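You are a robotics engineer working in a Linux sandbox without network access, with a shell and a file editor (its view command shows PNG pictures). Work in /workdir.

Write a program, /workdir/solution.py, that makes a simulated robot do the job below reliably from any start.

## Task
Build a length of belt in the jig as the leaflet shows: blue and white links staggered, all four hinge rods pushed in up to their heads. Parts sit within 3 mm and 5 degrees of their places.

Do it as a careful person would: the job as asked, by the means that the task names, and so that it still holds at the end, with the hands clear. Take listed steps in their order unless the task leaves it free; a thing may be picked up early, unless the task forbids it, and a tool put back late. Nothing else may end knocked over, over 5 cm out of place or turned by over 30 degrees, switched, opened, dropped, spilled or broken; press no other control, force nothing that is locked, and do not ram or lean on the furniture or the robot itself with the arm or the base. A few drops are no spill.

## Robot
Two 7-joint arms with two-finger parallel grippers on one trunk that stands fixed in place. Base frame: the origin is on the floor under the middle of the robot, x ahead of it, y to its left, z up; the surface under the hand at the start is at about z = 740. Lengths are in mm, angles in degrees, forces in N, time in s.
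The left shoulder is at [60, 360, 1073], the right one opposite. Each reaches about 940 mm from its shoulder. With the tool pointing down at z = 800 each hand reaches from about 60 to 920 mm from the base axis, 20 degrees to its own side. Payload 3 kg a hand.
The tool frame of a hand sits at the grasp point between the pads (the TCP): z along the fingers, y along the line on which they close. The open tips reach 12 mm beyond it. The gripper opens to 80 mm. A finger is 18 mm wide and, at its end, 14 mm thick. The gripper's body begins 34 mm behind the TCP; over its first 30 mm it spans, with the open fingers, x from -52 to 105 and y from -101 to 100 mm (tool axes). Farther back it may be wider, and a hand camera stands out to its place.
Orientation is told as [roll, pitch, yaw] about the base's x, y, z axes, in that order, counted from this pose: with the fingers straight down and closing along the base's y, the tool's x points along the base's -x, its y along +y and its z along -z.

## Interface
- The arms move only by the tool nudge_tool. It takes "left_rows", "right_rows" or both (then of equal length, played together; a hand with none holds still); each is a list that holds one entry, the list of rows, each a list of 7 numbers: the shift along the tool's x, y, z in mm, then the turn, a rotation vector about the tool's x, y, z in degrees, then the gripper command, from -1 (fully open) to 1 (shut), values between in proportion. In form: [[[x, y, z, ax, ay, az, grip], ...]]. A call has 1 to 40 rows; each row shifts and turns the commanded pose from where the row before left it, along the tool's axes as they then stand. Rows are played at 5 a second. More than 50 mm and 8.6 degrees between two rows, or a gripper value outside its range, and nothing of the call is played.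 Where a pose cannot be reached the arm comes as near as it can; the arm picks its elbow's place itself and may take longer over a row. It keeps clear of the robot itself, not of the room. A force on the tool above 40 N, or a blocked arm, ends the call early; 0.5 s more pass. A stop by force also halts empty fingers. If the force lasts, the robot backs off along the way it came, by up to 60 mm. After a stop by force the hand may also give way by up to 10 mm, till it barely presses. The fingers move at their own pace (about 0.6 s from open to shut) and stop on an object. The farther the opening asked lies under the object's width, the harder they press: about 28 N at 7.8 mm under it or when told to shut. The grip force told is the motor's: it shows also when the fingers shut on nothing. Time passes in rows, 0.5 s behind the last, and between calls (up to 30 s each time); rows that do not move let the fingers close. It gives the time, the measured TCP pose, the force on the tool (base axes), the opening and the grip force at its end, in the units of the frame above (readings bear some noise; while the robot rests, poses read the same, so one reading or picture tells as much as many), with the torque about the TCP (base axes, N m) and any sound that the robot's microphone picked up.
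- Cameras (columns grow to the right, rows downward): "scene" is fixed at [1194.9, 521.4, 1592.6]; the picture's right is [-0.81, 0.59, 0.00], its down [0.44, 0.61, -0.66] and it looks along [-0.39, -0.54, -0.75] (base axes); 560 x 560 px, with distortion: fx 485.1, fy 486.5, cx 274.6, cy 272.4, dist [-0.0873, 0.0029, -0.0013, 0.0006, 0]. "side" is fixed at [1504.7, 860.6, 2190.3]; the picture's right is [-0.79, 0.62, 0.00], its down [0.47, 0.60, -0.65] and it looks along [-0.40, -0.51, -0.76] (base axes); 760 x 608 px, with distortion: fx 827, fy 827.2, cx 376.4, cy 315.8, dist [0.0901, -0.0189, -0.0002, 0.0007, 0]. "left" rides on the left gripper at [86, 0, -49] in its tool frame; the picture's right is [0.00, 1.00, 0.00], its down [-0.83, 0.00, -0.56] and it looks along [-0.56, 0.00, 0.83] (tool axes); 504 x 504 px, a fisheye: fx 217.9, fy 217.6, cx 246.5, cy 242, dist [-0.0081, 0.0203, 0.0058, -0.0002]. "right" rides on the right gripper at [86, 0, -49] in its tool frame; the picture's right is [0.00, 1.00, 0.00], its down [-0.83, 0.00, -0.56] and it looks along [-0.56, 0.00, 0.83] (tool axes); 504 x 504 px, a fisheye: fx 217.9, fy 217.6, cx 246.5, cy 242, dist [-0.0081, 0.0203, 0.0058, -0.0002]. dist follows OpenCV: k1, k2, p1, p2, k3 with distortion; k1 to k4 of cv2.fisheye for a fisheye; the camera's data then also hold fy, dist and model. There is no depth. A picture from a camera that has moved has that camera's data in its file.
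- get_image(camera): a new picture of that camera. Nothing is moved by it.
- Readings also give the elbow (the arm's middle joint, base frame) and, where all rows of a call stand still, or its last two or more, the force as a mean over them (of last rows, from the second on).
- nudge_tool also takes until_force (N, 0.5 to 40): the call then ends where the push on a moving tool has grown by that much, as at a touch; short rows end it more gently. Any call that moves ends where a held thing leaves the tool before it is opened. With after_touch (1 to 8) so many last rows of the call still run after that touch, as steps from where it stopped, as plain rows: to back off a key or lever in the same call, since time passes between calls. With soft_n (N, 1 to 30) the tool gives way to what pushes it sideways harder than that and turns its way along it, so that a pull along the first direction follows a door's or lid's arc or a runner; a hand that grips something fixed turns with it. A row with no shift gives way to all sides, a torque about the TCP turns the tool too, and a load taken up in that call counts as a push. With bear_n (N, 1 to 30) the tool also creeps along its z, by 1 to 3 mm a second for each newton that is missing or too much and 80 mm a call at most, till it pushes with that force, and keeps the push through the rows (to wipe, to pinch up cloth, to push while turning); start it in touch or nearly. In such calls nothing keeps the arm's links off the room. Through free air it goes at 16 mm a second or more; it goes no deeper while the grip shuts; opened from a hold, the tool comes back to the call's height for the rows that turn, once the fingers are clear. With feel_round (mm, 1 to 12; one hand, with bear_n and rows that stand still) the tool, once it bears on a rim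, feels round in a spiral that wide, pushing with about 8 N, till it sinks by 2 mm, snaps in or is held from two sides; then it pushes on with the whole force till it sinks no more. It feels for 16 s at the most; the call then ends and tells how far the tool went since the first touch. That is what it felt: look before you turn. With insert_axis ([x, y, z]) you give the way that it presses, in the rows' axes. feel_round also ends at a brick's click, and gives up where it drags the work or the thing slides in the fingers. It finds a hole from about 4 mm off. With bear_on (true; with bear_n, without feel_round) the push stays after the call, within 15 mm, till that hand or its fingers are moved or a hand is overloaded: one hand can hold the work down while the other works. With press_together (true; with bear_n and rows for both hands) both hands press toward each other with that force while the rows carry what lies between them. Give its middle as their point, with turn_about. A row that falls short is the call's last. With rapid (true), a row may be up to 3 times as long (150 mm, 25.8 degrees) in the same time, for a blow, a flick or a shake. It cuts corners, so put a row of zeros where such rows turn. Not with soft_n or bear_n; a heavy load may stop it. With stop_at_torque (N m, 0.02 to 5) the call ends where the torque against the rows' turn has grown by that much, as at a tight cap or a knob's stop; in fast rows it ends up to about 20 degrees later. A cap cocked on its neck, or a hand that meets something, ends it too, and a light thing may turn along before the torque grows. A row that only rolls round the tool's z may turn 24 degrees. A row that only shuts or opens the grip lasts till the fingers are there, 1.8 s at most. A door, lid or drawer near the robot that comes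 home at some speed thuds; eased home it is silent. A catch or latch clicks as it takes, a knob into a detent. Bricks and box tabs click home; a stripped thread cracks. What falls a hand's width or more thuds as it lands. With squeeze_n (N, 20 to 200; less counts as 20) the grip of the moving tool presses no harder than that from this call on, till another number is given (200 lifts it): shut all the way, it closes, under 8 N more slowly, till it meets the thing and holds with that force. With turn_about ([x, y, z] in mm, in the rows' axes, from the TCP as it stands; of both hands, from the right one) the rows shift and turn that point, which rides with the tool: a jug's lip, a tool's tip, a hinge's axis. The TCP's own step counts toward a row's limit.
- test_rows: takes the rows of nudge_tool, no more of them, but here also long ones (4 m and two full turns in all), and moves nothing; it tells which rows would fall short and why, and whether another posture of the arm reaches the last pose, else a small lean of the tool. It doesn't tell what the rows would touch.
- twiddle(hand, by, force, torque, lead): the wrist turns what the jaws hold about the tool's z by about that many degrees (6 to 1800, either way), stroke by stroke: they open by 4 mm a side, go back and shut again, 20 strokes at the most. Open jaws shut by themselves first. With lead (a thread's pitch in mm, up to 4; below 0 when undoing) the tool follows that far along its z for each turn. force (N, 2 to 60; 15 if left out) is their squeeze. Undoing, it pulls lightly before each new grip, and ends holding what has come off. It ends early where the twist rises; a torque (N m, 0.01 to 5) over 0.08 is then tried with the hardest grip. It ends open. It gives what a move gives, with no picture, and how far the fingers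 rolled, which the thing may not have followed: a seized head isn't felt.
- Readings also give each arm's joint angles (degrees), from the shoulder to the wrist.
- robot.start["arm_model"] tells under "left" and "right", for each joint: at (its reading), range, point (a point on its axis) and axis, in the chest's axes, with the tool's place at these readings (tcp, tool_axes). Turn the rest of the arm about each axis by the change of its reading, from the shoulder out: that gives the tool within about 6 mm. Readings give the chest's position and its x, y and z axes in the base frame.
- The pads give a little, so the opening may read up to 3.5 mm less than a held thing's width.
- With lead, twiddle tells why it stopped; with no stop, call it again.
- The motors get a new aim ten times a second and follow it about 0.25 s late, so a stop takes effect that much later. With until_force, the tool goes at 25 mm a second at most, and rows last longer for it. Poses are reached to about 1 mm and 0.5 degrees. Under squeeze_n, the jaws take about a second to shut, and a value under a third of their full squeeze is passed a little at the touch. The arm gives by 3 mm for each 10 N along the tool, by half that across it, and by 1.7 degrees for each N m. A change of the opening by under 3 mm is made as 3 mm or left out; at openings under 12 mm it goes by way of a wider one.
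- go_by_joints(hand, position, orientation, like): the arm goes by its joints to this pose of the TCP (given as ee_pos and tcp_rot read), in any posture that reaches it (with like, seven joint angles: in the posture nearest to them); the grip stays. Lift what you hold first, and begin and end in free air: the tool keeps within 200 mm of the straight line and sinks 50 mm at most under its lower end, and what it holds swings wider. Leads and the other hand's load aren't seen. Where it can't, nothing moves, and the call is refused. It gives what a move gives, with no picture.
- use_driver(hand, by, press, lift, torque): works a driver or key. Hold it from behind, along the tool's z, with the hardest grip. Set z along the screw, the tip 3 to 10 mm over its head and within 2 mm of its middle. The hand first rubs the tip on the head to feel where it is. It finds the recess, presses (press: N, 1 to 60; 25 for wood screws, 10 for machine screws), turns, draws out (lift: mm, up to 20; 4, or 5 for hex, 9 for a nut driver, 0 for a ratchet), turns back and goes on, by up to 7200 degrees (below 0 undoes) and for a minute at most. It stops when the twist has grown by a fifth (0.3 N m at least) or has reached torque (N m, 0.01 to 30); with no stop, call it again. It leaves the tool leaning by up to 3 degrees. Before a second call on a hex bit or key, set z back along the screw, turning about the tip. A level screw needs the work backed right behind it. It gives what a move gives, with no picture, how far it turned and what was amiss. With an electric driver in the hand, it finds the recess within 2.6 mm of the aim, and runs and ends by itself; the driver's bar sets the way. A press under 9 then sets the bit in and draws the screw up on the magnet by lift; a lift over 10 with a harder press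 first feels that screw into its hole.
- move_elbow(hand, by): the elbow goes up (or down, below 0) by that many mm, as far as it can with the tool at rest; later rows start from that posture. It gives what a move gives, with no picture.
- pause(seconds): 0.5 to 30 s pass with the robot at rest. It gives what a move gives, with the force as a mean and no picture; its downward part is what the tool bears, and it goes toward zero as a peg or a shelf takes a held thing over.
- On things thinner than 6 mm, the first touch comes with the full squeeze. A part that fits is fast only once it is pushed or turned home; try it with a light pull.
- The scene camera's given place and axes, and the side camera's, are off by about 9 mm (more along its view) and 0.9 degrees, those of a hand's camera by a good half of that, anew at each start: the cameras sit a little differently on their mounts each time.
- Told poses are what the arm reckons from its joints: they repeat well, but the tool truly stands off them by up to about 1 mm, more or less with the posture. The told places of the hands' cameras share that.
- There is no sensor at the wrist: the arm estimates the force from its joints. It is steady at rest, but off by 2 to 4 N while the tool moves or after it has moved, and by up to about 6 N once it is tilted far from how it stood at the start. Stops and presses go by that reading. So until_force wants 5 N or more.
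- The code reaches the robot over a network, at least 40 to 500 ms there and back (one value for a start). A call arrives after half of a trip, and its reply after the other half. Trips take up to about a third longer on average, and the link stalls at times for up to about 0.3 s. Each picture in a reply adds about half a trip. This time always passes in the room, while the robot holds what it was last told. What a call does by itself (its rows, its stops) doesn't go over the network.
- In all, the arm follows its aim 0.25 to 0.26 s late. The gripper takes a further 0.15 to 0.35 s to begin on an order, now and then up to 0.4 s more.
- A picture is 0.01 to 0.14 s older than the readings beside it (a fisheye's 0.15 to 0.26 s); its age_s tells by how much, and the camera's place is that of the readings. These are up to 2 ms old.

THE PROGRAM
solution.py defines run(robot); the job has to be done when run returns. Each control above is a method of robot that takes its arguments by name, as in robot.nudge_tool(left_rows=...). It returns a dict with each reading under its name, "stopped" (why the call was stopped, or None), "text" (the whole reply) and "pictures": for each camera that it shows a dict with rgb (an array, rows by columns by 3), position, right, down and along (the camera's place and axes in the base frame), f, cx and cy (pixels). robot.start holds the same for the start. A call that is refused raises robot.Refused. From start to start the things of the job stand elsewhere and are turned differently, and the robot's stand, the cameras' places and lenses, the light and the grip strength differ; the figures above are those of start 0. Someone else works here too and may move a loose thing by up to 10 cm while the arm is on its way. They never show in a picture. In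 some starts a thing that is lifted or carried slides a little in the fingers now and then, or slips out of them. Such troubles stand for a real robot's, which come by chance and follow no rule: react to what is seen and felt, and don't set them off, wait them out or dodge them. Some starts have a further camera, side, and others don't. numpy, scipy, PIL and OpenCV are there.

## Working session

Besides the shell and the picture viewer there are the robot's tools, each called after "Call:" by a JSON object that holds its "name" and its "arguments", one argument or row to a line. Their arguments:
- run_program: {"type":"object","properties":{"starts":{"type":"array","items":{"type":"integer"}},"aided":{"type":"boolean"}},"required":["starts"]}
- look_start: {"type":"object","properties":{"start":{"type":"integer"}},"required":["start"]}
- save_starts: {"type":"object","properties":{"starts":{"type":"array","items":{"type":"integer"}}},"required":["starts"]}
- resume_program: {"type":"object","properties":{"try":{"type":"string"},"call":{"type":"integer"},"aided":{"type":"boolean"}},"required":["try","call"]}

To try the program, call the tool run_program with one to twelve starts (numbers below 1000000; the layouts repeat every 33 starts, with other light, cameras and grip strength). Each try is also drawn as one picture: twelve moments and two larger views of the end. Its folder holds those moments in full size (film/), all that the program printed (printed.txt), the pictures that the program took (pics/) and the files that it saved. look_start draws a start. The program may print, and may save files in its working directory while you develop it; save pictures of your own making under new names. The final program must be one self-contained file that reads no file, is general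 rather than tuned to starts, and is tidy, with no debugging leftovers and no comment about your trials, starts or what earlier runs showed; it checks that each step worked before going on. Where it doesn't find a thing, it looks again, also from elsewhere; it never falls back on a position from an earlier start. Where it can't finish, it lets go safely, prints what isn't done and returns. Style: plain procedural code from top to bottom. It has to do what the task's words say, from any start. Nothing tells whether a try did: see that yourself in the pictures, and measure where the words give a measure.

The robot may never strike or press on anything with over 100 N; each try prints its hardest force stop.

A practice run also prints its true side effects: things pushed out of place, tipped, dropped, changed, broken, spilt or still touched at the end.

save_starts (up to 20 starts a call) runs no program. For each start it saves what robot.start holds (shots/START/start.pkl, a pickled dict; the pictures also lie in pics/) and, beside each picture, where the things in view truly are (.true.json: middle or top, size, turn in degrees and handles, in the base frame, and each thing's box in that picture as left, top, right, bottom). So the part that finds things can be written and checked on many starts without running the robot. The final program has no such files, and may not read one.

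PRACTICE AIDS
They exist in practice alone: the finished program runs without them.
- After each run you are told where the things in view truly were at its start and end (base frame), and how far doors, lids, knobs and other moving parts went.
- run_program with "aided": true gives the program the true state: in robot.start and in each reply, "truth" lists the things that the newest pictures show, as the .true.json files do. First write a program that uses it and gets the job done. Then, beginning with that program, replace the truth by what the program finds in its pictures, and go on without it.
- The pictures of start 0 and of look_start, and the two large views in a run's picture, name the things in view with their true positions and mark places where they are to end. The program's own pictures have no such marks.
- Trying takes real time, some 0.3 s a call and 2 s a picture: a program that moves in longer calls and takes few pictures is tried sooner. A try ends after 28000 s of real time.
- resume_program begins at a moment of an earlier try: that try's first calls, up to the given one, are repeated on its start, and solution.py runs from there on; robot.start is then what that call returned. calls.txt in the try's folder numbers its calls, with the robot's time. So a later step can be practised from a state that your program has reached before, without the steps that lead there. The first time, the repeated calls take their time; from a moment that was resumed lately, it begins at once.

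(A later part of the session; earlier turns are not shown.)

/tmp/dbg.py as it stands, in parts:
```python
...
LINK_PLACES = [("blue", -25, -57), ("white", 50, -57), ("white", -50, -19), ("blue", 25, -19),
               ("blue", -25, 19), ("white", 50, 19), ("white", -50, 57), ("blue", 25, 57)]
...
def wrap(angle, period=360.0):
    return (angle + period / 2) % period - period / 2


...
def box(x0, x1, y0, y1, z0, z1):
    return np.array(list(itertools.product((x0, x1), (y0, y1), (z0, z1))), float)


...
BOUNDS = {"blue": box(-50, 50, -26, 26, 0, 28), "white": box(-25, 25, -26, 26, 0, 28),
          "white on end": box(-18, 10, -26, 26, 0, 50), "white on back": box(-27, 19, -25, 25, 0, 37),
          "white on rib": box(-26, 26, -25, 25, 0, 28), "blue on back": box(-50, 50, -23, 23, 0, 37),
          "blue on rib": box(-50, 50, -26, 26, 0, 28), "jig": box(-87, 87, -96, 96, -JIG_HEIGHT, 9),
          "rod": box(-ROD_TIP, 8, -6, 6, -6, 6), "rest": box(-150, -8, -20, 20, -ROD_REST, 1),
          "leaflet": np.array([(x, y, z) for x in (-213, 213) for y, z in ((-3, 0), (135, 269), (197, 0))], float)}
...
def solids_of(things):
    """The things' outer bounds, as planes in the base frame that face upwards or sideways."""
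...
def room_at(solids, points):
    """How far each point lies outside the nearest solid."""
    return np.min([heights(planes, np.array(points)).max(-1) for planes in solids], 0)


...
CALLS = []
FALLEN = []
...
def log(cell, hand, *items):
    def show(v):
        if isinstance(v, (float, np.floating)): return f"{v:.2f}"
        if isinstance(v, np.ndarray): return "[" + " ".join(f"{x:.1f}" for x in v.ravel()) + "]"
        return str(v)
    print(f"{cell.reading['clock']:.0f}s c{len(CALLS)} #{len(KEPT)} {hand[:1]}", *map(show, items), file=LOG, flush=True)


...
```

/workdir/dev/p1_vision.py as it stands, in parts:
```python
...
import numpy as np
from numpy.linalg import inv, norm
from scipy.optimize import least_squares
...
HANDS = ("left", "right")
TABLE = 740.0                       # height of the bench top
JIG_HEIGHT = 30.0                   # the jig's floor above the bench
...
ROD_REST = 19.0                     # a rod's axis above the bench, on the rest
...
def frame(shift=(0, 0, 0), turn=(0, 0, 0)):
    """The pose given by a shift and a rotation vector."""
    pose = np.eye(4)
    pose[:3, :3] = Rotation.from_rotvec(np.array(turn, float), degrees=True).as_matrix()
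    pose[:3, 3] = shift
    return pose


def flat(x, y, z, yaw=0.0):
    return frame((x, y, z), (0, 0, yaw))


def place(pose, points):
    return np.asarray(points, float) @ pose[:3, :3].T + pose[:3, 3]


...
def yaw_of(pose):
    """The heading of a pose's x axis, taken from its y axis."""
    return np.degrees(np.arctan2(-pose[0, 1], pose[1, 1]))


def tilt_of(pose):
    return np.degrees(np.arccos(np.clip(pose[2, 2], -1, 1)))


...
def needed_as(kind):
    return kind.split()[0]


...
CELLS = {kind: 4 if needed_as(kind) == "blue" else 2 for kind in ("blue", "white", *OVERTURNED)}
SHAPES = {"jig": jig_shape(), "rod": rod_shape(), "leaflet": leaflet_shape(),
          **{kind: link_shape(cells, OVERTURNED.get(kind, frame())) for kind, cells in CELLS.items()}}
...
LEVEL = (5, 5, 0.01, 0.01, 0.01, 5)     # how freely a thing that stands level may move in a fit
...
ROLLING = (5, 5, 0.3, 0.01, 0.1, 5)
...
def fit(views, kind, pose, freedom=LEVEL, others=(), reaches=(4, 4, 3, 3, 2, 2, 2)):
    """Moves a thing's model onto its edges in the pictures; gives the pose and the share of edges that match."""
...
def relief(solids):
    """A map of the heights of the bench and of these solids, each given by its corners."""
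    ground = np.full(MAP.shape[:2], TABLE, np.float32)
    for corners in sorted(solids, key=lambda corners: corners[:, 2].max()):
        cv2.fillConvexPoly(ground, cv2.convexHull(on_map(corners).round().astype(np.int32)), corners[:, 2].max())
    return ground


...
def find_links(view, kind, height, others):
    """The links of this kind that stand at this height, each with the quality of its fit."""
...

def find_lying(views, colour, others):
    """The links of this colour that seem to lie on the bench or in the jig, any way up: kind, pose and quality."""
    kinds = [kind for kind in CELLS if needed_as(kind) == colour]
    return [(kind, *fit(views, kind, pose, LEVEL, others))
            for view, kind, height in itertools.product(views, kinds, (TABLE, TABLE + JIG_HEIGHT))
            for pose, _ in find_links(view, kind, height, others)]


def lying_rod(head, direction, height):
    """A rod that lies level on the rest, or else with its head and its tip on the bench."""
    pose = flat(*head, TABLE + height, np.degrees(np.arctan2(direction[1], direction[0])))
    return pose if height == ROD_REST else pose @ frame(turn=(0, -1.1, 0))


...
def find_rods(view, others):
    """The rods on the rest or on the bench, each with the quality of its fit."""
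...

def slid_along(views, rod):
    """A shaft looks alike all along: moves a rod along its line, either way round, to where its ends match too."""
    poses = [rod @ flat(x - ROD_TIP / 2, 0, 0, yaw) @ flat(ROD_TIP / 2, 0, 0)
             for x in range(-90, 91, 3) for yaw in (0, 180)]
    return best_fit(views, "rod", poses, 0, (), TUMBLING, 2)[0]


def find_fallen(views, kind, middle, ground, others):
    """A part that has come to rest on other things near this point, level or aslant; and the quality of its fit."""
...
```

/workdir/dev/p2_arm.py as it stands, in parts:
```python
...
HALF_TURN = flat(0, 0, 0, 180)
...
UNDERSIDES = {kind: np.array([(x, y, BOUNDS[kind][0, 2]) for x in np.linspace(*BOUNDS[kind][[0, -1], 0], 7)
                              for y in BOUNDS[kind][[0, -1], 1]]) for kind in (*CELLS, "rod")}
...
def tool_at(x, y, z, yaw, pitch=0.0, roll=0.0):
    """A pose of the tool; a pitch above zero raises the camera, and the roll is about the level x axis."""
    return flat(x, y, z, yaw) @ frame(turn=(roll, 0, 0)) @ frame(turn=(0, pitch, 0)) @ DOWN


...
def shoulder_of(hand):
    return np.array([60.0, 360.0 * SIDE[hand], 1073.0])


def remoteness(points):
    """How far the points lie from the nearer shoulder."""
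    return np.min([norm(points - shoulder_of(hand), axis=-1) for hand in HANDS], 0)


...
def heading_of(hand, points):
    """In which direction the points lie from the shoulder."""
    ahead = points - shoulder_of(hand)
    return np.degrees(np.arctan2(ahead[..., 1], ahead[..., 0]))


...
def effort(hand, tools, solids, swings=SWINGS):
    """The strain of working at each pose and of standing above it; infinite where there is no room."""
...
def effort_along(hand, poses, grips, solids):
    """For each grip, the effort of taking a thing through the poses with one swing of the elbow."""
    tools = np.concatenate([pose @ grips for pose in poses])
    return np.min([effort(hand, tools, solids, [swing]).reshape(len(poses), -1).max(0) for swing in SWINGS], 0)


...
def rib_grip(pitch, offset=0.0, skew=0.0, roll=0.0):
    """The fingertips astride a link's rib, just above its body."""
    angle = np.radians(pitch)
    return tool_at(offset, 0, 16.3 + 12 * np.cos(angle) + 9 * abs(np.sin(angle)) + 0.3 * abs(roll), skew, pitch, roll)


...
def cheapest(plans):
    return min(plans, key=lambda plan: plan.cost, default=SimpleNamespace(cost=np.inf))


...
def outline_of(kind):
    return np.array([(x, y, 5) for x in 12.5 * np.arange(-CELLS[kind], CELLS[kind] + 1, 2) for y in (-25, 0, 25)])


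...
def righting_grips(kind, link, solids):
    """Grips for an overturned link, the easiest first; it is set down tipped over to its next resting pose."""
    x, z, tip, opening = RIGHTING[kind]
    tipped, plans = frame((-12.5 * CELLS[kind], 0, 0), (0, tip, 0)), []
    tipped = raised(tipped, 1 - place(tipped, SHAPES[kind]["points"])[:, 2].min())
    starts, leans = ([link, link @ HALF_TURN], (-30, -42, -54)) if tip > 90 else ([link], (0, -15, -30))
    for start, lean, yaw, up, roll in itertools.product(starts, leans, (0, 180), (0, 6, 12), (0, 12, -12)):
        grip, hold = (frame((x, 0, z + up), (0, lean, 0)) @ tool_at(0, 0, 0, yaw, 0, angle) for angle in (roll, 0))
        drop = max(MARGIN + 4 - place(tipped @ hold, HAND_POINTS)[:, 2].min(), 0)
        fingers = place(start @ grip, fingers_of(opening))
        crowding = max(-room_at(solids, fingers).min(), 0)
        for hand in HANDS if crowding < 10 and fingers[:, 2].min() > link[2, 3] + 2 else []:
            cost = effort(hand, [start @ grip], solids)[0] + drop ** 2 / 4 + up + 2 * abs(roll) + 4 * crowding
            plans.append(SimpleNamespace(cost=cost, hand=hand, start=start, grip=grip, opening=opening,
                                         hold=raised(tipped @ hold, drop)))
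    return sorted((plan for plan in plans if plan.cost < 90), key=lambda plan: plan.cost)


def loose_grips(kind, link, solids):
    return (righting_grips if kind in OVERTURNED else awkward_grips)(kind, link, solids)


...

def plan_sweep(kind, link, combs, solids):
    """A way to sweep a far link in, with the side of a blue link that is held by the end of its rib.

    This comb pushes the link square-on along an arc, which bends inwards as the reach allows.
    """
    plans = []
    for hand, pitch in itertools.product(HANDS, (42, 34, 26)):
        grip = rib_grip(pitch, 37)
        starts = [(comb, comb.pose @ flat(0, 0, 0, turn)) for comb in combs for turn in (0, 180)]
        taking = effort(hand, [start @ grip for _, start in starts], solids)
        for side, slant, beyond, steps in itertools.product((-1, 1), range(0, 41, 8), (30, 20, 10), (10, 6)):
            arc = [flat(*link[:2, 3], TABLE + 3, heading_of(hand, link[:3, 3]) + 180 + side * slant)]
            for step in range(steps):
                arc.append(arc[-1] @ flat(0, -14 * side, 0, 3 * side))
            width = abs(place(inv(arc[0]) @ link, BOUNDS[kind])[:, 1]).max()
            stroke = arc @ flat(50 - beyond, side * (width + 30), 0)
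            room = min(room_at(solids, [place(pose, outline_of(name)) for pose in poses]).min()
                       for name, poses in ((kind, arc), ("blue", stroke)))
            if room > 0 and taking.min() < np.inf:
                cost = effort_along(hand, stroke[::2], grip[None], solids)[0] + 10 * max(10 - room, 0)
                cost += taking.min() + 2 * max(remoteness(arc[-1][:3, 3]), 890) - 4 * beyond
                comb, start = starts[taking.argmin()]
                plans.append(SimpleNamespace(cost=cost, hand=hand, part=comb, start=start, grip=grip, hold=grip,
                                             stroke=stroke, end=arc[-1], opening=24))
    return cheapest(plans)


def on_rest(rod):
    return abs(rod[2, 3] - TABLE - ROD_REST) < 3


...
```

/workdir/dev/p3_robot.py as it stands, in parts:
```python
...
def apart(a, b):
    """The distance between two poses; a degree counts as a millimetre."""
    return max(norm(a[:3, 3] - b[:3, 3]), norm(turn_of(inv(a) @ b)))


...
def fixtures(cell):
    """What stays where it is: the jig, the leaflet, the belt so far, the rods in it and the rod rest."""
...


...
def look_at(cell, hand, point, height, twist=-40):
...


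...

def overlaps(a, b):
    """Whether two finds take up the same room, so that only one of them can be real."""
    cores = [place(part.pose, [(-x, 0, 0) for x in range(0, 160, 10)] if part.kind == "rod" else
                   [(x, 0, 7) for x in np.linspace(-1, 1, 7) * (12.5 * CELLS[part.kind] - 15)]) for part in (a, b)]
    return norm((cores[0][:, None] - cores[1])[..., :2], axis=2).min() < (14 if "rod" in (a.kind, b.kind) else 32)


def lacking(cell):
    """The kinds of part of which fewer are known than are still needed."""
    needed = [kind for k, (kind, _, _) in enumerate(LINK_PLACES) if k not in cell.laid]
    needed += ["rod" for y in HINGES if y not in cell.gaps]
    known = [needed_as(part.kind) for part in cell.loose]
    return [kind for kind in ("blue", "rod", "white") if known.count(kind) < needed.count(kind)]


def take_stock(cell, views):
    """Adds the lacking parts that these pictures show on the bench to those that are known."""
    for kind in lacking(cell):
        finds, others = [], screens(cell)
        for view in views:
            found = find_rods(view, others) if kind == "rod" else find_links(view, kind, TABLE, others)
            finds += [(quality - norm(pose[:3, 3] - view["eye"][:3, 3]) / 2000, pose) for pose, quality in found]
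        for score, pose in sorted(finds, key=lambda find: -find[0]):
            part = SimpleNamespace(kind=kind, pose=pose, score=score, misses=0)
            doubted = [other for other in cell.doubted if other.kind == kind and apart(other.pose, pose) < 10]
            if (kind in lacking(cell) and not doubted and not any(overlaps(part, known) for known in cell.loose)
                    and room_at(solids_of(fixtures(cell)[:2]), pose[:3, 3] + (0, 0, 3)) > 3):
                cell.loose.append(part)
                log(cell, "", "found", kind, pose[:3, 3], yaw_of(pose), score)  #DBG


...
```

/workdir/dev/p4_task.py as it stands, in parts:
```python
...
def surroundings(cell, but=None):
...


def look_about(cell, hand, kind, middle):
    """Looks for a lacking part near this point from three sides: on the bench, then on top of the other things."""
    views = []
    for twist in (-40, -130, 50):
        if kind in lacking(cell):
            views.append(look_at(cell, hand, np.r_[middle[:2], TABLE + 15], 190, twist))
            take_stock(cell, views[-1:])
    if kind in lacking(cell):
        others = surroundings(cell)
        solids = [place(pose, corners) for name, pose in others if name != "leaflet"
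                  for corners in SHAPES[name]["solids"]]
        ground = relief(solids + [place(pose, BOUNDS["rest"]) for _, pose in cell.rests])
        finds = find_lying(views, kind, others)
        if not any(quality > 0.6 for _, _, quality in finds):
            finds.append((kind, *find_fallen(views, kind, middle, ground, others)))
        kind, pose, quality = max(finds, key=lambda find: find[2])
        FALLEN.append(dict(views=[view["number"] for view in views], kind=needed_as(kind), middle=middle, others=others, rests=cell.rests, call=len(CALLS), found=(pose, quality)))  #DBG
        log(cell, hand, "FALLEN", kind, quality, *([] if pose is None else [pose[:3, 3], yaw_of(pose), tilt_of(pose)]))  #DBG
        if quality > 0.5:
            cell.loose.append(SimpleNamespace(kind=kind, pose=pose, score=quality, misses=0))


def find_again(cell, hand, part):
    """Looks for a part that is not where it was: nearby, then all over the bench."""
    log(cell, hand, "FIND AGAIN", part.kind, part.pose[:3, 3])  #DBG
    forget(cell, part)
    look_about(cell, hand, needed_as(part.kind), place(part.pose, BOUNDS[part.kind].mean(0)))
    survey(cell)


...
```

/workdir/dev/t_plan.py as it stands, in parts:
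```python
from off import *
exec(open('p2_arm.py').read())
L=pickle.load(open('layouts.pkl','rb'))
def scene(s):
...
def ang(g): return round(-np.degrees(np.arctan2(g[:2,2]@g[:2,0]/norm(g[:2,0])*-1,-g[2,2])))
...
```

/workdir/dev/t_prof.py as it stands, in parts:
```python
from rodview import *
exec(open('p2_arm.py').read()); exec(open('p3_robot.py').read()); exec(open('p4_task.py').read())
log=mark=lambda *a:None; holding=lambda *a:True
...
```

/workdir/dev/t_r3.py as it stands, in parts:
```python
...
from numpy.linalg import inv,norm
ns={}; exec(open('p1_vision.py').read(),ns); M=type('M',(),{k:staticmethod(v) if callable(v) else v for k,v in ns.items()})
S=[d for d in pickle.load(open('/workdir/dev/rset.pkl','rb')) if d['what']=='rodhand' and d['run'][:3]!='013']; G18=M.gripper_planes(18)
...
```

```bash
cd /workdir/dev; python3 - <<'EOF'
import re
def sub(path, old, new):
    s=open(path).read(); assert s.count(old)==1, (path, old[:60], s.count(old)); open(path,'w').write(s.replace(old,new))
def between(path, a, b, new):
    s=open(path).read(); i=s.index(a); j=s.index(b,i); open(path,'w').write(s[:i]+new+s[j:])

# vision
between('p1_vision.py','def find_lying(','def lying_rod(','')
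sub('p1_vision.py','def slid_along(','''def find_lying(view, wanted, others):
    """The wanted parts that seem to lie on the bench or in the jig, any way up: the kind and the pose of each."""
    if wanted == "rod":
        return [("rod", pose) for pose, _ in find_rods(view, others)]
    return [(kind, pose) for kind in CELLS if needed_as(kind) == wanted for height in (TABLE, TABLE + JIG_HEIGHT)
            for pose, _ in find_links(view, kind, height, others)]


def slid_along(''')

# robot
between('p3_robot.py','def overlaps(','def lacking(','''def sighted(kind, pose, score):
    """A loose part; it also counts the tries to pick it up."""
    return SimpleNamespace(kind=kind, pose=pose, score=score, misses=0)


def core_of(part):
    return place(part.pose, [(-x, 0, 0) for x in range(0, 160, 10)] if part.kind == "rod" else
                 [(x, 0, 7) for x in np.linspace(-1, 1, 7) * (12.5 * CELLS[part.kind] - 15)])[:, :2]


def plausible(cell, part):
    """Whether a find may be real: it lies on the bench or on the jig, and not in the room of a known part."""
    over_bench = room_at(solids_of(fixtures(cell)[:2]), (*part.pose[:2, 3], TABLE + 3)) > 3
    return over_bench == (part.pose[2, 3] < TABLE + 25) and all(
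        norm(core_of(part)[:, None] - core_of(known), axis=2).min() > (14 if "rod" in (part.kind, known.kind) else 32)
        for known in cell.loose)


''')
sub('p3_robot.py','''            part = SimpleNamespace(kind=kind, pose=pose, score=score, misses=0)
            doubted = [other for other in cell.doubted if other.kind == kind and apart(other.pose, pose) < 10]
            if (kind in lacking(cell) and not doubted and not any(overlaps(part, known) for known in cell.loose)
                    and room_at(solids_of(fixtures(cell)[:2]), pose[:3, 3] + (0, 0, 3)) > 3):
''','''            part = sighted(kind, pose, score)
            doubted = any(other.kind == kind and apart(other.pose, pose) < 10 for other in cell.doubted)
            if kind in lacking(cell) and not doubted and plausible(cell, part):
''')

# task
between('p4_task.py','def look_about(','def find_again(','''def look_about(cell, hand, wanted, middle):
    """Looks for a lacking part near this point, from three sides unless it is plain to see; it may lie on others."""
    views, finds, others = [], [], surroundings(cell)
    for twist in (-40, -130, 50):
        if not any(part.score > 0.72 for part in finds):
            views.append(look_at(cell, hand, np.r_[middle[:2], TABLE + 15], 190, twist))
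            finds += [sighted(kind, pose, 0) for kind, pose in find_lying(views[-1], wanted, others)]
            finds = [sighted(part.kind, *fit(views, part.kind, part.pose, ROLLING if wanted == "rod" else LEVEL, others))
                     for part in finds if plausible(cell, part)]
            log(cell, hand, "  about", *[f"{part.kind}{part.pose[:3, 3].round()}{part.score:.2f}" for part in finds])  #DBG
    if not any(part.score > 0.6 for part in finds):
        solids = [place(pose, corners) for kind, pose in others if kind != "leaflet"
                  for corners in SHAPES[kind]["solids"]]
        ground = relief(solids + [place(pose, BOUNDS["rest"]) for _, pose in cell.rests])
        finds.append(sighted(wanted, *find_fallen(views, wanted, middle, ground, others)))
    part = max(finds, key=lambda part: part.score)
    FALLEN.append(dict(views=[view["number"] for view in views], kind=wanted, middle=middle, others=others, rests=cell.rests, call=len(CALLS), found=(part.pose, part.score)))  #DBG
    log(cell, hand, "FALLEN", part.kind, part.score, *([] if part.pose is None else [part.pose[:3, 3], yaw_of(part.pose), tilt_of(part.pose)]))  #DBG
    if part.score > 0.5:
        cell.loose.append(part)


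''')
EOF
grep -n "SimpleNamespace(kind" p?_*.py; grep -n "overlaps" p?_*.py
```

```text
p3_robot.py:249:    return SimpleNamespace(kind=kind, pose=pose, score=score, misses=0)
p4_task.py:203:        find_again(cell, hand, SimpleNamespace(kind=kind, pose=cell.jig @ flat(x, y, 0)))
p4_task.py:455:            find_again(cell, cell.last_hand, SimpleNamespace(kind="rod", pose=head))
```

```bash
cd /workdir/dev; cat > ed.py <<'EOF'
def sub(path, old, new):
    s=open(path).read(); assert s.count(old)==1, (path, old[:60], s.count(old)); open(path,'w').write(s.replace(old,new))
def between(path, a, b, new):
    s=open(path).read(); i=s.index(a); j=s.index(b,i); open(path,'w').write(s[:i]+new+s[j:])
EOF
python3 - <<'EOF'
from ed import *
sub('p4_task.py','SimpleNamespace(kind=kind, pose=cell.jig @ flat(x, y, 0))','sighted(kind, cell.jig @ flat(x, y, 0))')
sub('p4_task.py','SimpleNamespace(kind="rod", pose=head)','sighted("rod", head)')
sub('p4_task.py','sighted(kind, pose, 0) for','sighted(kind, pose) for')
sub('p3_robot.py','def sighted(kind, pose, score):','def sighted(kind, pose, score=0.0):')
sub('p2_arm.py','''        for hand in HANDS if crowding < 10 and fingers[:, 2].min() > link[2, 3] + 2 else []:
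''','''        for hand in HANDS if crowding < leeway and fingers[:, 2].min() > link[2, 3] + 2 else []:
''')
sub('p2_arm.py','''    for start, lean, yaw, up, roll in itertools.product(starts,''','''    leeway = 10 if link[2, 3] > TABLE + 3 else 2        # the jig's bounds take in the room between its rails
    for start, lean, yaw, up, roll in itertools.product(starts,''')
between('p2_arm.py','def plan_sweep(','def on_rest(','''def sweeping_ways(kind, link, comb, solids):
    """Strokes in which the side of a comb pushes a link square-on, along an arc that bends towards the hand.

    Gives the comb's poses, step by step for each stroke; where the link then ends; and the costs.
    """
    length, width = -BOUNDS[comb][0, :2]
    level = frame((0, 0, ROD_REST), (0, -5, 0)) if comb == "rod" else flat(0, 0, 3)
    ways = []
    for side, yaw, step in itertools.product((-1, 1), range(0, 360, 8), (28, 16)):
        arc = [flat(*link[:2, 3], TABLE, yaw) @ matrix_power(flat(0, -step * side, 0, 6 * side), k) for k in range(6)]
        aside = side * (abs(place(inv(arc[0]) @ link, BOUNDS[kind])[:, 1]).max() + width + 4)
        passing = room_at(solids, [pose[:3, 3] + (0, 0, 5) for pose in arc])
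        ending = 2 * max(remoteness(arc[-1][:3, 3]), 890) + 3 * max(70 - passing[-1], 0)
        for beyond in (30, 20, 10):
            stroke = arc @ flat(length - beyond, aside, 0) @ level
            room = min(room_at(solids, [place(pose, UNDERSIDES[comb]) for pose in stroke]).min(), passing.min() - 18)
            if room > 0:
                ways.append((stroke, arc[-1], ending + 10 * max(10 - room, 0) - 4 * beyond))
    return ways


def plan_sweep(kind, link, parts, solids):
    """A way to sweep a link to a nearer or freer spot, with a blue link or a rod as a comb that is held by its end."""
    plans = []
    for comb in ("blue", "rod"):
        ways = sweeping_ways(kind, link, comb, solids)
        starts = [(part, part.pose @ flat(0, 0, 0, turn)) for part in parts if part.kind == comb
                  for turn in ((0,) if comb == "rod" else (0, 180))]
        for hand, pitch in itertools.product(HANDS, (42, 34, 26, 10)) if ways and starts else []:
            grip = tool_at(1, 0, 4, 0, pitch + 5) if comb == "rod" else rib_grip(pitch, 37)
            strokes, ends, costs = map(np.array, zip(*ways))
            taking = effort(hand, [start @ grip for _, start in starts], solids)
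            costs = costs + taking.min() + effort_along(hand, strokes.swapaxes(0, 1), grip, solids)
            part, start = starts[taking.argmin()]
            plans.append(SimpleNamespace(cost=costs.min(), hand=hand, part=part, start=start, grip=grip, hold=grip,
                                         stroke=strokes[costs.argmin()], end=ends[costs.argmin()], opening=21))
    return cheapest(plans)


''')
sub('p1_vision.py','from numpy.linalg import inv, norm','from numpy.linalg import inv, matrix_power, norm')
EOF
cat > t_sweep4.py <<'EOF'
from t_plan import *
dist=lambda p:min(norm((p[:3,3]-shoulder_of(h))[:2]) for h in HANDS)
def trial(s,move,kindof=None):
    jig,leaf,links,rods=scene(s)
    i=int(np.argmax([dist(p) for k,p in links])); kind,p=links[i]; others=links[:i]+links[i+1:]
    sol=solids_of([('jig',jig),('leaflet',leaf)]+others+rods+[('rest',r) for _,r in rods])
    q=move(p); out=[f'{s} {kind} {q[:2,3].round()} {dist(q):.0f}']
    if room_at(sol,place(q,outline_of(kind))).min()<0: return
    for n in range(4):
        if loose_grips(kind,q,sol): out.append('GRIP'); break
        t=time.time(); pl=plan_sweep(kind,q,[SimpleNamespace(kind=k,pose=P) for k,P in others+rods],sol)
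        if pl.cost==np.inf: out.append(f'FAIL {time.time()-t:.0f}s'); break
        out.append(f'{pl.part.kind} {pl.hand[0]} p{ang(pl.grip)} c{pl.cost-1780:.0f} ->{dist(pl.end):.0f} {time.time()-t:.0f}s;'); q=pl.end
    print(*out,flush=True)
if __name__=='__main__':
  for s in map(int,sys.argv[1:]):
    if s==30: trial(s,lambda p:flat(999,176,740,-158))
    for r,a in ((100,0),(100,40),(100,-40),(70,0)):
        def move(p):
            h=min(HANDS,key=lambda h:norm(p[:3,3]-shoulder_of(h))); d=np.radians(heading_of(h,p[:3,3])+a)
            return frame((r*np.cos(d),r*np.sin(d),0))@p
        trial(s,move)
EOF
nproc; (for s in 30 7 0 9; do OMP_NUM_THREADS=1 python3 t_sweep4.py $s > /tmp/sw_$s.txt 2>&1 & done; wait); cat /tmp/sw_{30,7,0,9}.txt
```

```text
2
30 blue [999. 176.] 957 FAIL 6s
30 blue [1012.  208.] 964 FAIL 6s
30 blue [999. 275.] 943 blue l p42 c171 ->902 8s; GRIP
30 blue [979. 148.] 943 FAIL 5s
30 blue [982. 213.] 934 blue l p42 c223 ->949 8s; FAIL 4s
7 white [964.  35.] 960 rod l p47 c-26 ->856 10s; GRIP
7 white [916.  85.] 900 rod l p15 c-109 ->831 15s; GRIP
7 white [968. -33.] 965 rod l p47 c125 ->912 8s; blue r p42 c93 ->847 7s; GRIP
7 white [936.  23.] 939 rod l p47 c-95 ->820 6s; GRIP
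0 white [964. -59.] 953 FAIL 10s
0 white [921.  -6.] 931 rod l p47 c79 ->854 9s; GRIP
0 white [ 962. -128.] 931 blue r p42 c144 ->888 9s; GRIP
0 white [935. -69.] 923 blue r p42 c103 ->870 11s; GRIP
9 blue [937.  38.] 934 rod l p39 c27 ->851 14s; GRIP
9 blue [889.  87.] 873 GRIP
9 blue [942. -30.] 942 blue r p42 c225 ->925 12s; rod l p15 c37 ->862 13s; GRIP
9 blue [910.  26.] 913 rod l p15 c-58 ->835 6s; GRIP
```

```bash
cd /workdir/dev; cat > t_sweep5.py <<'EOF'
from t_plan import *
dist=lambda p:min(norm((p[:3,3]-shoulder_of(h))[:2]) for h in HANDS)
for s in range(33):
    jig,leaf,links,rods=scene(s)
    i=int(np.argmax([dist(p) for k,p in links])); kind,p=links[i]; others=links[:i]+links[i+1:]
    if dist(p)<800: continue
    sol=solids_of([('jig',jig),('leaflet',leaf)]+others+rods+[('rest',r) for _,r in rods])
    out=[]
    for h in HANDS:
        out.append(h[0]+str([float(effort(h,[r@tool_at(1,0,4,0,pt) for _,r in rods],sol).min().round()) for pt in (47,39,31,15)]))
    print(s,kind,p[:2,3].round(),[round(norm((p[:3,3]-shoulder_of(h))[:2])) for h in HANDS],'rod',rods[0][1][:2,3].round(),round(yaw_of(rods[0][1])),*out,flush=True)
EOF
python3 t_sweep5.py
```

```text
0 white [869. -91.] [926, 853] rod [706. 435.] 129 l[10.0, 6.0, 0.0, 1.0] r[inf, inf, inf, inf]
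1 white [809.  52.] [810, 855] rod [ 688. -371.] -82 l[inf, inf, inf, inf] r[0.0, 0.0, 0.0, 0.0]
2 white [824. -73.] [878, 816] rod [719. 402.] 98 l[0.0, 0.0, 0.0, 0.0] r[inf, inf, inf, inf]
3 white [816. -53.] [861, 816] rod [878. 364.] 65 l[inf, inf, 18.0, 0.0] r[inf, inf, inf, inf]
7 white [872.  -5.] [890, 886] rod [697. 408.] 117 l[5.0, 0.0, 0.0, 0.0] r[inf, inf, inf, inf]
9 blue [846.  -3.] [866, 863] rod [823. 474.] 63 l[inf, 30.0, 1.0, 0.0] r[inf, inf, inf, inf]
10 white [883. 333.] [823, 1076] rod [ 521. -422.] -53 l[inf, inf, inf, inf] r[0.0, 0.0, 0.0, 0.0]
16 white [876. -43.] [910, 875] rod [869. 448.] 93 l[0.0, 0.0, 0.0, 0.0] r[inf, inf, inf, inf]
17 blue [860. -88.] [917, 845] rod [768. 274.] 78 l[0.0, 0.0, 0.0, 0.0] r[inf, inf, inf, inf]
18 blue [832. -46.] [872, 833] rod [848. 199.] 86 l[0.0, 0.0, 0.0, 0.0] r[inf, inf, inf, inf]
19 white [ 882. -485.] [1179, 831] rod [ 498. -431.] -113 l[inf, inf, inf, inf] r[0.0, 0.0, 0.0, 0.0]
22 white [919. 287.] [862, 1075] rod [ 610. -390.] -96 l[inf, inf, inf, inf] r[0.0, 0.0, 0.0, 0.0]
23 white [819.   1.] [840, 840] rod [745. 302.] 63 l[0.0, 0.0, 0.0, 0.0] r[inf, inf, inf, inf]
24 white [ 873. -143.] [956, 841] rod [706. 449.] 99 l[0.0, 0.0, 0.0, 0.0] r[inf, inf, inf, inf]
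25 white [854. 125.] [828, 930] rod [828. 371.] 107 l[0.0, 0.0, 0.0, 0.0] r[inf, inf, inf, inf]
26 white [873. 207.] [827, 991] rod [815. 454.] 79 l[0.0, 0.0, 0.0, 0.0] r[inf, inf, inf, inf]
27 white [888.  59.] [881, 928] rod [ 545. -310.] -77 l[inf, inf, inf, inf] r[0.0, 0.0, 0.0, 0.0]
30 blue [913. 224.] [864, 1034] rod [ 526. -398.] -63 l[inf, inf, inf, inf] r[0.0, 0.0, 0.0, 0.0]
31 white [ 885. -231.] [1015, 835] rod [775. 289.] 127 l[10.0, 5.0, 0.0, 15.0] r[inf, inf, inf, inf]
```

```bash
cd /workdir/dev; sed -i 's/itertools.product(HANDS, (42, 34, 26, 10))/itertools.product(HANDS, (56, 50, 42, 34, 26, 10))/' p2_arm.py; (for s in 30 0; do OMP_NUM_THREADS=1 python3 t_sweep4.py $s > /tmp/sw_$s.txt 2>&1 & done; wait); (for s in 22 27; do OMP_NUM_THREADS=1 python3 t_sweep4.py $s > /tmp/sw_$s.txt 2>&1 & done; wait); cat /tmp/sw_{30,0,22,27}.txt
```

```text
30 blue [999. 176.] 957 FAIL 6s
30 blue [1012.  208.] 964 FAIL 6s
30 blue [999. 275.] 943 blue l p50 c150 ->902 7s; GRIP
30 blue [979. 148.] 943 blue l p56 c366 ->990 5s; FAIL 4s
30 blue [982. 213.] 934 blue l p42 c223 ->949 8s; FAIL 3s
0 white [964. -59.] 953 FAIL 10s
0 white [921.  -6.] 931 rod l p55 c70 ->854 8s; GRIP
0 white [ 962. -128.] 931 blue r p56 c128 ->863 10s; GRIP
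0 white [935. -69.] 923 blue r p42 c103 ->870 12s; GRIP
22 white [1019.  279.] 962 FAIL 6s
22 white [1001.  345.] 941 blue l p50 c133 ->891 7s; GRIP
22 white [990. 216.] 941 blue l p42 c276 ->949 5s; blue l p50 c170 ->901 6s; GRIP
22 white [989. 281.] 932 blue l p50 c129 ->860 7s; GRIP
```

```bash
cd /workdir/dev; python3 - <<'EOF'
from ed import *
between('p2_arm.py','def sweeping_ways(','def on_rest(','''def sweeping_ways(kind, link, comb, solids):
    """Strokes in which the side of a comb pushes a link square-on, along an arc that bends towards the hand.

    Each is given by the comb's poses, where the link ends, and a cost.
    """
    length, width = -BOUNDS[comb][0, :2]
    carried = frame((0, 0, ROD_REST), (0, -5, 0)) if comb == "rod" else flat(0, 0, 3)
    ways = []
    for side, yaw, step in itertools.product((-1, 1), range(0, 360, 8), (28, 16)):
        arc = [flat(*link[:2, 3], TABLE, yaw) @ matrix_power(flat(0, -step * side, 0, 6 * side), k) for k in range(6)]
        aside = side * (abs(place(inv(arc[0]) @ link, BOUNDS[kind])[:, 1]).max() + width + 4)
        middles = np.array(arc)[:, :3, 3] + (0, 0, 5)
        passing, far = room_at(solids, middles), np.maximum(remoteness(middles), 880)
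        for beyond in (30, 20, 10) if far[-1] <= far[0] and passing.min() > 18 else []:
            stroke = arc @ flat(length - beyond, aside, 0) @ carried
            room = room_at(solids, [place(pose, UNDERSIDES[comb]) for pose in stroke]).min()
            cost = 2 * far[-1] + 3 * max(70 - passing[-1], 0) + 10 * max(10 - room, 0) - 4 * beyond
            ways += [(stroke, arc[-1], cost)] if room > 0 else []
    return ways


def plan_sweep(kind, link, parts, solids):
    """A way to sweep a link to a nearer or freer spot, with a blue link or a rod as a comb that is held by its end."""
    plans = []
    for comb, turns in (("blue", (0, 180)), ("rod", (0,))):
        ways = sweeping_ways(kind, link, comb, solids)
        starts = [(part, part.pose @ flat(0, 0, 0, turn)) for part in parts if part.kind == comb for turn in turns]
        for hand, pitch in itertools.product(HANDS, (50, 42, 34, 26, 10)) if ways and starts else []:
            grip = tool_at(1, 0, 4, 0, pitch) if comb == "rod" else rib_grip(pitch, 37)
            strokes, ends, costs = map(np.array, zip(*ways))
            taking = effort(hand, [start @ grip for _, start in starts], solids)
            if taking.min() < np.inf:
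                costs = costs + taking.min() + effort_along(hand, strokes.swapaxes(0, 1), grip, solids)
                part, start = starts[taking.argmin()]
                plans.append(SimpleNamespace(cost=costs.min(), hand=hand, part=part, start=start, grip=grip, hold=grip,
                                             stroke=strokes[costs.argmin()], end=ends[costs.argmin()], opening=21))
    return cheapest(plans)


''')
EOF
cat > t_hem.py <<'EOF'
from t_plan import *
rng=np.random.default_rng(int(sys.argv[1]))
for n in range(int(sys.argv[2])):
    s=int(rng.integers(33)); jig,leaf,links,rods=scene(s); laid=int(rng.integers(8))
    belt=[(k,jig@flat(x,y,0)) for k,x,y in LINK_PLACES[:laid]]
    for k,_,_ in LINK_PLACES[:laid+1]:
        c=[i for i,(kk,p) in enumerate(links) if kk==k]
        if c: links.pop(c[0])
    colour=LINK_PLACES[laid][0]; kind=str(rng.choice([k for k in CELLS if needed_as(k)==colour]))
    sol=solids_of([('jig',jig),('leaflet',leaf)]+belt+links+rods+[('rest',r) for _,r in rods])
    for tries in range(3000):
        q=jig@flat(*rng.uniform(-190,190,2),-30,rng.uniform(0,360))
        lo,hi=BOUNDS[kind][[0,-1]]; pts=place(q,[(x,y,5) for x in np.linspace(lo[0],hi[0],5) for y in np.linspace(lo[1],hi[1],5)])
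        if 0<room_at(sol,pts).min()<10: break
    out=[f'{s} laid {laid} {kind} {place(inv(jig),q[:3,3])[:2].round()} y{wrap(yaw_of(q)-yaw_of(jig)):.0f}']
    for m in range(3):
        if loose_grips(kind,q,sol): out.append('GRIP'); break
        t=time.time(); pl=plan_sweep(kind,q,[SimpleNamespace(kind=k,pose=P) for k,P in links+rods],sol)
        if pl.cost==np.inf: out.append(f'FAIL {time.time()-t:.0f}s'); break
        e=frame(pl.end[:3,3]-q[:3,3])@q
        out.append(f'{pl.part.kind} {pl.hand[0]} p{ang(pl.grip)} c{pl.cost-1760+120:.0f} ->{place(inv(jig),e[:3,3])[:2].round()} {time.time()-t:.0f}s;'); q=e
    print(*out,flush=True)
EOF
(for s in 1 2; do OMP_NUM_THREADS=1 timeout 500 python3 t_hem.py $s 40 > /tmp/hem_$s.txt 2>&1 & done; wait); cat /tmp/hem_{1,2}.txt
```

```text
15 laid 4 blue on rib [  19. -180.] y-89 GRIP
31 laid 6 white on back [-113.  -90.] y-90 FAIL 1s
2 laid 2 white on end [134.  35.] y94 GRIP
16 laid 2 white on rib [ 109. -117.] y-71 GRIP
11 laid 1 white on end [116. 176.] y54 GRIP
2 laid 0 blue on back [150. -29.] y-148 GRIP
29 laid 0 blue on back [-161.   -4.] y77 GRIP
22 laid 2 white [-119.  -41.] y83 GRIP
3 laid 6 white on back [-110.  154.] y6 FAIL 0s
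12 laid 6 white on end [-161.  176.] y-166 blue l p10 c129 ->[-288.  119.] 2s; GRIP
17 laid 6 white [ -62. -140.] y139 GRIP
17 laid 3 blue on back [142. -31.] y30 GRIP
29 laid 7 blue [ -75. -124.] y175 GRIP
20 laid 5 white on end [-113.  -56.] y-164 rod r p10 c157 ->[-147.   15.] 0s; GRIP
2 laid 3 blue on rib [-106. -127.] y-30 GRIP
4 laid 3 blue [148. 154.] y-35 GRIP
22 laid 0 blue [-17. 149.] y151 GRIP
12 laid 1 white on end [-123.  123.] y108 GRIP
24 laid 5 white on end [127.   7.] y46 GRIP
11 laid 4 blue on back [ -58. -159.] y-126 GRIP
27 laid 2 white on end [128. 165.] y161 FAIL 0s
18 laid 7 blue on rib [188. 173.] y30 GRIP
30 laid 2 white on rib [140. -15.] y-112 GRIP
23 laid 6 white on rib [ 122. -100.] y-72 GRIP
22 laid 5 white on end [ 157. -134.] y-10 GRIP
26 laid 7 blue [-140.   66.] y-124 GRIP
7 laid 0 blue [146.  97.] y-28 GRIP
16 laid 4 blue on back [ 107. -145.] y78 FAIL 0s
26 laid 3 blue [-104.  124.] y-138 GRIP
29 laid 1 white on back [-82. 173.] y-124 rod l p10 c144 ->[ -9. 141.] 1s; GRIP
23 laid 2 white on back [123. -18.] y-62 rod l p34 c194 ->[127. -98.] 1s; GRIP
17 laid 5 white on back [   7. -120.] y86 GRIP
11 laid 5 white on end [-26. 172.] y-114 GRIP
6 laid 3 blue on rib [-128.  142.] y153 GRIP
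18 laid 0 blue on back [143. 100.] y167 GRIP
8 laid 0 blue on rib [141.  56.] y-172 GRIP
27 laid 2 white on end [ -68. -125.] y178 GRIP
16 laid 5 white on back [ 71. 139.] y-51 FAIL 0s
13 laid 6 white on end [  7. 189.] y92 GRIP
6 laid 5 white on back [  15. -135.] y138 GRIP
27 laid 2 white [156. 176.] y21 rod r p26 c101 ->[289. 137.] 1s; GRIP
9 laid 5 white [169. -97.] y-129 GRIP
19 laid 2 white on end [-121.  114.] y-139 FAIL 0s
23 laid 7 blue [ -54. -157.] y54 GRIP
17 laid 0 blue on rib [ -66. -155.] y-97 blue r p26 c142 ->[-133. -113.] 1s; blue r p34 c223 ->[-109.  -38.] 1s; FAIL 0s
20 laid 7 blue [-141.   41.] y51 GRIP
4 laid 2 white on end [107.  82.] y164 GRIP
12 laid 5 white on end [ -93. -128.] y-37 GRIP
26 laid 1 white [116. 177.] y-56 GRIP
7 laid 4 blue on back [-125.   31.] y73 GRIP
5 laid 4 blue on rib [ 156. -147.] y54 GRIP
31 laid 0 blue [150. 105.] y-12 GRIP
14 laid 4 blue [-124.  127.] y-176 GRIP
10 laid 6 white [ -50. -136.] y-19 GRIP
21 laid 4 blue [185.  45.] y62 GRIP
2 laid 7 blue on back [-151.  -32.] y-147 GRIP
28 laid 4 blue on back [187. 184.] y76 GRIP
17 laid 5 white on end [ 109. -161.] y-20 GRIP
22 laid 4 blue [ 116. -146.] y-163 GRIP
31 laid 1 white [-133.  -18.] y-44 GRIP
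14 laid 5 white on back [-125.    7.] y108 blue l p26 c104 ->[-167.  138.] 1s; GRIP
2 laid 1 white [  54. -132.] y178 GRIP
21 laid 7 blue on rib [ 139. -117.] y-62 GRIP
29 laid 4 blue on rib [184. 156.] y78 GRIP
21 laid 1 white on end [   2. -132.] y-54 GRIP
22 laid 3 blue on rib [123. -82.] y-95 GRIP
18 laid 3 blue on back [ 58. 167.] y114 GRIP
17 laid 2 white on back [  27. -137.] y-160 FAIL 0s
30 laid 4 blue on rib [-138.   25.] y57 GRIP
14 laid 0 blue [127. 167.] y-177 GRIP
25 laid 6 white [-180.  162.] y7 GRIP
32 laid 1 white on rib [ 167. -118.] y-67 GRIP
28 laid 7 blue on rib [  89. -145.] y-125 GRIP
9 laid 1 white on rib [  99. -129.] y-79 GRIP
26 laid 4 blue [ 93. 124.] y153 GRIP
32 laid 3 blue [  88. -135.] y38 GRIP
11 laid 4 blue [ -95. -124.] y141 GRIP
8 laid 0 blue [137. 137.] y64 GRIP
4 laid 2 white on end [ -94. -121.] y116 GRIP
18 laid 4 blue on rib [  75. -189.] y46 FAIL 0s
```

```bash
cd /workdir/dev; python3 - <<'EOF'
from ed import *
between('p2_arm.py','def sweeping_ways(','def on_rest(','''# What may serve as a comb to sweep a link along: its outline, how it stands over the bench, and the grips on it.
COMBS = {"fingers": (np.vstack([box(-14, 14, -14, 14, 0, 0), box(-20, 20, -20, 20, 30, 30)]), flat(0, 0, 7),
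                     [tool_at(0, 0, 13, yaw, pitch) for yaw in (0, 90, 180, 270) for pitch in (0, 15)]),
         "blue": (UNDERSIDES["blue"], flat(0, 0, 3), [rib_grip(pitch, 37) for pitch in (50, 42, 34, 26)]),
         "rod": (UNDERSIDES["rod"], frame((0, 0, ROD_REST), (0, -5, 0)),
                 [tool_at(1, 0, 4, 0, pitch) for pitch in (50, 42, 34, 26)])}


def sweeping_ways(kind, link, comb, solids):
    """Strokes in which the side of a comb pushes a link square-on, along an arc that bends towards the hand.

    Each is given by the comb's poses, where the link ends, and a cost.
    """
    outline, stance, _ = COMBS[comb]
    length, width = -outline[0, :2]
    ways = []
    for side, yaw, step in itertools.product((-1, 1), range(0, 360, 8), (28, 16)):
        arc = [flat(*link[:2, 3], TABLE, yaw) @ matrix_power(flat(0, -step * side, 0, 6 * side), k) for k in range(6)]
        aside = side * (abs(place(inv(arc[0]) @ link, BOUNDS[kind])[:, 1]).max() + width + 4)
        middles = np.array(arc)[:, :3, 3] + (0, 0, 5)
        passing, far = room_at(solids, middles), np.maximum(remoteness(middles), 880)
        for beyond in {min(length, 30), min(length, 20), 10} if far[-1] <= far[0] and passing.min() > 18 else []:
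            stroke = arc @ flat(length - beyond, aside, 0) @ stance
            room = room_at(solids, [place(pose, outline) for pose in stroke]).min()
            cost = 2 * far[-1] + 3 * max(70 - passing[-1], 0) + 10 * max(10 - room, 0) + 4 * (min(length, 30) - beyond)
            ways += [(stroke, arc[-1], cost)] if room > 0 else []
    return ways


def plan_sweep(kind, link, parts, solids):
    """A way to sweep a link to a nearer or freer spot: with the shut fingers, or with a blue link or a rod in them."""
    plans = []
    for comb, (_, _, grips) in COMBS.items():
        ways = sweeping_ways(kind, link, comb, solids)
        starts = [(part, start) for part in parts if part.kind == comb
                  for start in (part.pose, part.pose @ HALF_TURN)[:1 + (comb == "blue")]]
        for hand, grip in itertools.product(HANDS, grips) if ways else []:
            takings = [(effort(hand, [start @ grip], solids)[0], part, start) for part, start in starts]
            taking, part, start = min(takings, key=lambda entry: entry[0], default=(0, None, None))
            if taking < np.inf and (part or comb == "fingers"):
                strokes, ends, costs = map(np.array, zip(*ways))
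                costs += taking + effort_along(hand, strokes.swapaxes(0, 1), grip, solids)
                plans.append(SimpleNamespace(cost=costs.min(), hand=hand, part=part, start=start, grip=grip, hold=grip,
                                             stroke=strokes[costs.argmin()], end=ends[costs.argmin()], opening=21))
    return cheapest(plans)


''')
EOF
sed -i 's/{pl.part.kind}/{pl.part.kind if pl.part else "fingers"}/; s/pl.cost-1760+120/pl.cost-1760/' t_hem.py t_sweep4.py
(for s in 1 2; do OMP_NUM_THREADS=1 timeout 550 python3 t_hem.py $s 40 > /tmp/hem_$s.txt 2>&1 & done; wait); cat /tmp/hem_{1,2}.txt | grep ";\|FAIL\|Error"
```

```text
31 laid 6 white on back [-113.  -90.] y-90 FAIL 1s
3 laid 6 white on back [-110.  154.] y6 FAIL 4s
12 laid 6 white on end [-161.  176.] y-166 fingers l p0 c18 ->[-294.  138.] 5s; GRIP
20 laid 5 white on end [-113.  -56.] y-164 fingers r p0 c35 ->[ -79. -190.] 1s; GRIP
27 laid 2 white on end [128. 165.] y161 FAIL 0s
16 laid 4 blue on back [ 107. -145.] y78 FAIL 1s
29 laid 1 white on back [-82. 173.] y-124 fingers l p0 c27 ->[-194.  254.] 5s; blue l p34 c53 ->[-159.  183.] 5s; fingers l p0 c0 ->[-178.  259.] 7s;
23 laid 2 white on back [123. -18.] y-62 fingers r p0 c136 ->[115.  60.] 2s; fingers l p15 c158 ->[ 95. 137.] 1s; FAIL 0s
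16 laid 5 white on back [ 71. 139.] y-51 fingers l p0 c186 ->[209. 139.] 5s; fingers l p0 c32 ->[282. 171.] 12s; fingers l p15 c0 ->[273. 250.] 19s;
27 laid 2 white [156. 176.] y21 rod r p26 c101 ->[289. 137.] 1s; GRIP
19 laid 2 white on end [-121.  114.] y-139 FAIL 1s
17 laid 0 blue on rib [ -66. -155.] y-97 fingers r p0 c0 ->[  12. -171.] 5s; fingers r p15 c48 ->[-126. -153.] 3s; GRIP
14 laid 5 white on back [-125.    7.] y108 fingers l p15 c70 ->[-100.  143.] 4s; GRIP
17 laid 2 white on back [  27. -137.] y-160 fingers r p0 c132 ->[-112. -138.] 2s; GRIP
18 laid 4 blue on rib [  75. -189.] y46 FAIL 1s
```

```bash
cd /workdir/dev; sed -i 's/np.maximum(remoteness(middles), 880)/np.maximum(remoteness(middles), 780)/' p2_arm.py; sed -i 's/pl.cost-1760/pl.cost-1560/; s/y{wrap(yaw_of(q)-yaw_of(jig)):.0f}/y{wrap(yaw_of(q)-yaw_of(jig)):.0f} at {q[:2,3].round()} rem {remoteness(q[:3,3]):.0f} leaf {room_at(sol[1:2],q[:3,3]+(0,0,5)):.0f}/' t_hem.py
(for s in 1 2; do OMP_NUM_THREADS=1 timeout 550 python3 t_hem.py $s 40 > /tmp/hem_$s.txt 2>&1 & done; wait); cat /tmp/hem_{1,2}.txt | grep ";\|FAIL\|Error"
```

```text
31 laid 6 white on back [-113.  -90.] y-90 at [ 802. -249.] rem 821 leaf 300 FAIL 1s
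3 laid 6 white on back [-110.  154.] y6 at [506. -90.] rem 619 leaf 28 FAIL 3s
12 laid 6 white on end [-161.  176.] y-166 at [807. 181.] rem 837 leaf 36 fingers l p0 c22 ->[-294.  138.] 3s; GRIP
20 laid 5 white on end [-113.  -56.] y-164 at [575. 143.] rem 650 leaf 263 fingers r p0 c35 ->[ -79. -190.] 1s; GRIP
27 laid 2 white on end [128. 165.] y161 at [905.   2.] rem 976 leaf 51 FAIL 0s
16 laid 4 blue on back [ 107. -145.] y78 at [855. 127.] rem 892 leaf 313 FAIL 1s
29 laid 1 white on back [-82. 173.] y-124 at [766. 260.] rem 787 leaf 39 fingers l p0 c61 ->[ -4. 157.] 2s; fingers l p0 c43 ->[-83. 156.] 2s; fingers l p0 c45 ->[ -4. 151.] 3s;
23 laid 2 white on back [123. -18.] y-62 at [682.  -5.] rem 790 leaf 178 fingers r p0 c136 ->[115.  60.] 2s; fingers l p15 c158 ->[ 95. 137.] 1s; FAIL 0s
16 laid 5 white on back [ 71. 139.] y-51 at [571.  91.] rem 667 leaf 36 fingers l p0 c186 ->[209. 139.] 4s; fingers l p0 c32 ->[282. 171.] 11s; fingers l p15 c0 ->[273. 250.] 18s;
27 laid 2 white [156. 176.] y21 at [916. -26.] rem 977 leaf 41 rod r p26 c301 ->[289. 137.] 1s; GRIP
19 laid 2 white on end [-121.  114.] y-139 at [854.  51.] rem 915 leaf 87 FAIL 1s
17 laid 0 blue on rib [ -66. -155.] y-97 at [ 808. -200.] rem 834 leaf 311 fingers r p15 c57 ->[-203. -136.] 2s; fingers r p0 c39 ->[-264.  -86.] 3s; GRIP
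14 laid 5 white on back [-125.    7.] y108 at [643. 158.] rem 701 leaf 214 blue l p26 c110 ->[-159. -128.] 3s; GRIP
17 laid 2 white on back [  27. -137.] y-160 at [ 790. -107.] rem 842 leaf 297 fingers r p0 c190 ->[-112. -138.] 1s; GRIP
18 laid 4 blue on rib [  75. -189.] y46 at [849.  -8.] rem 926 leaf 412 FAIL 1s
```

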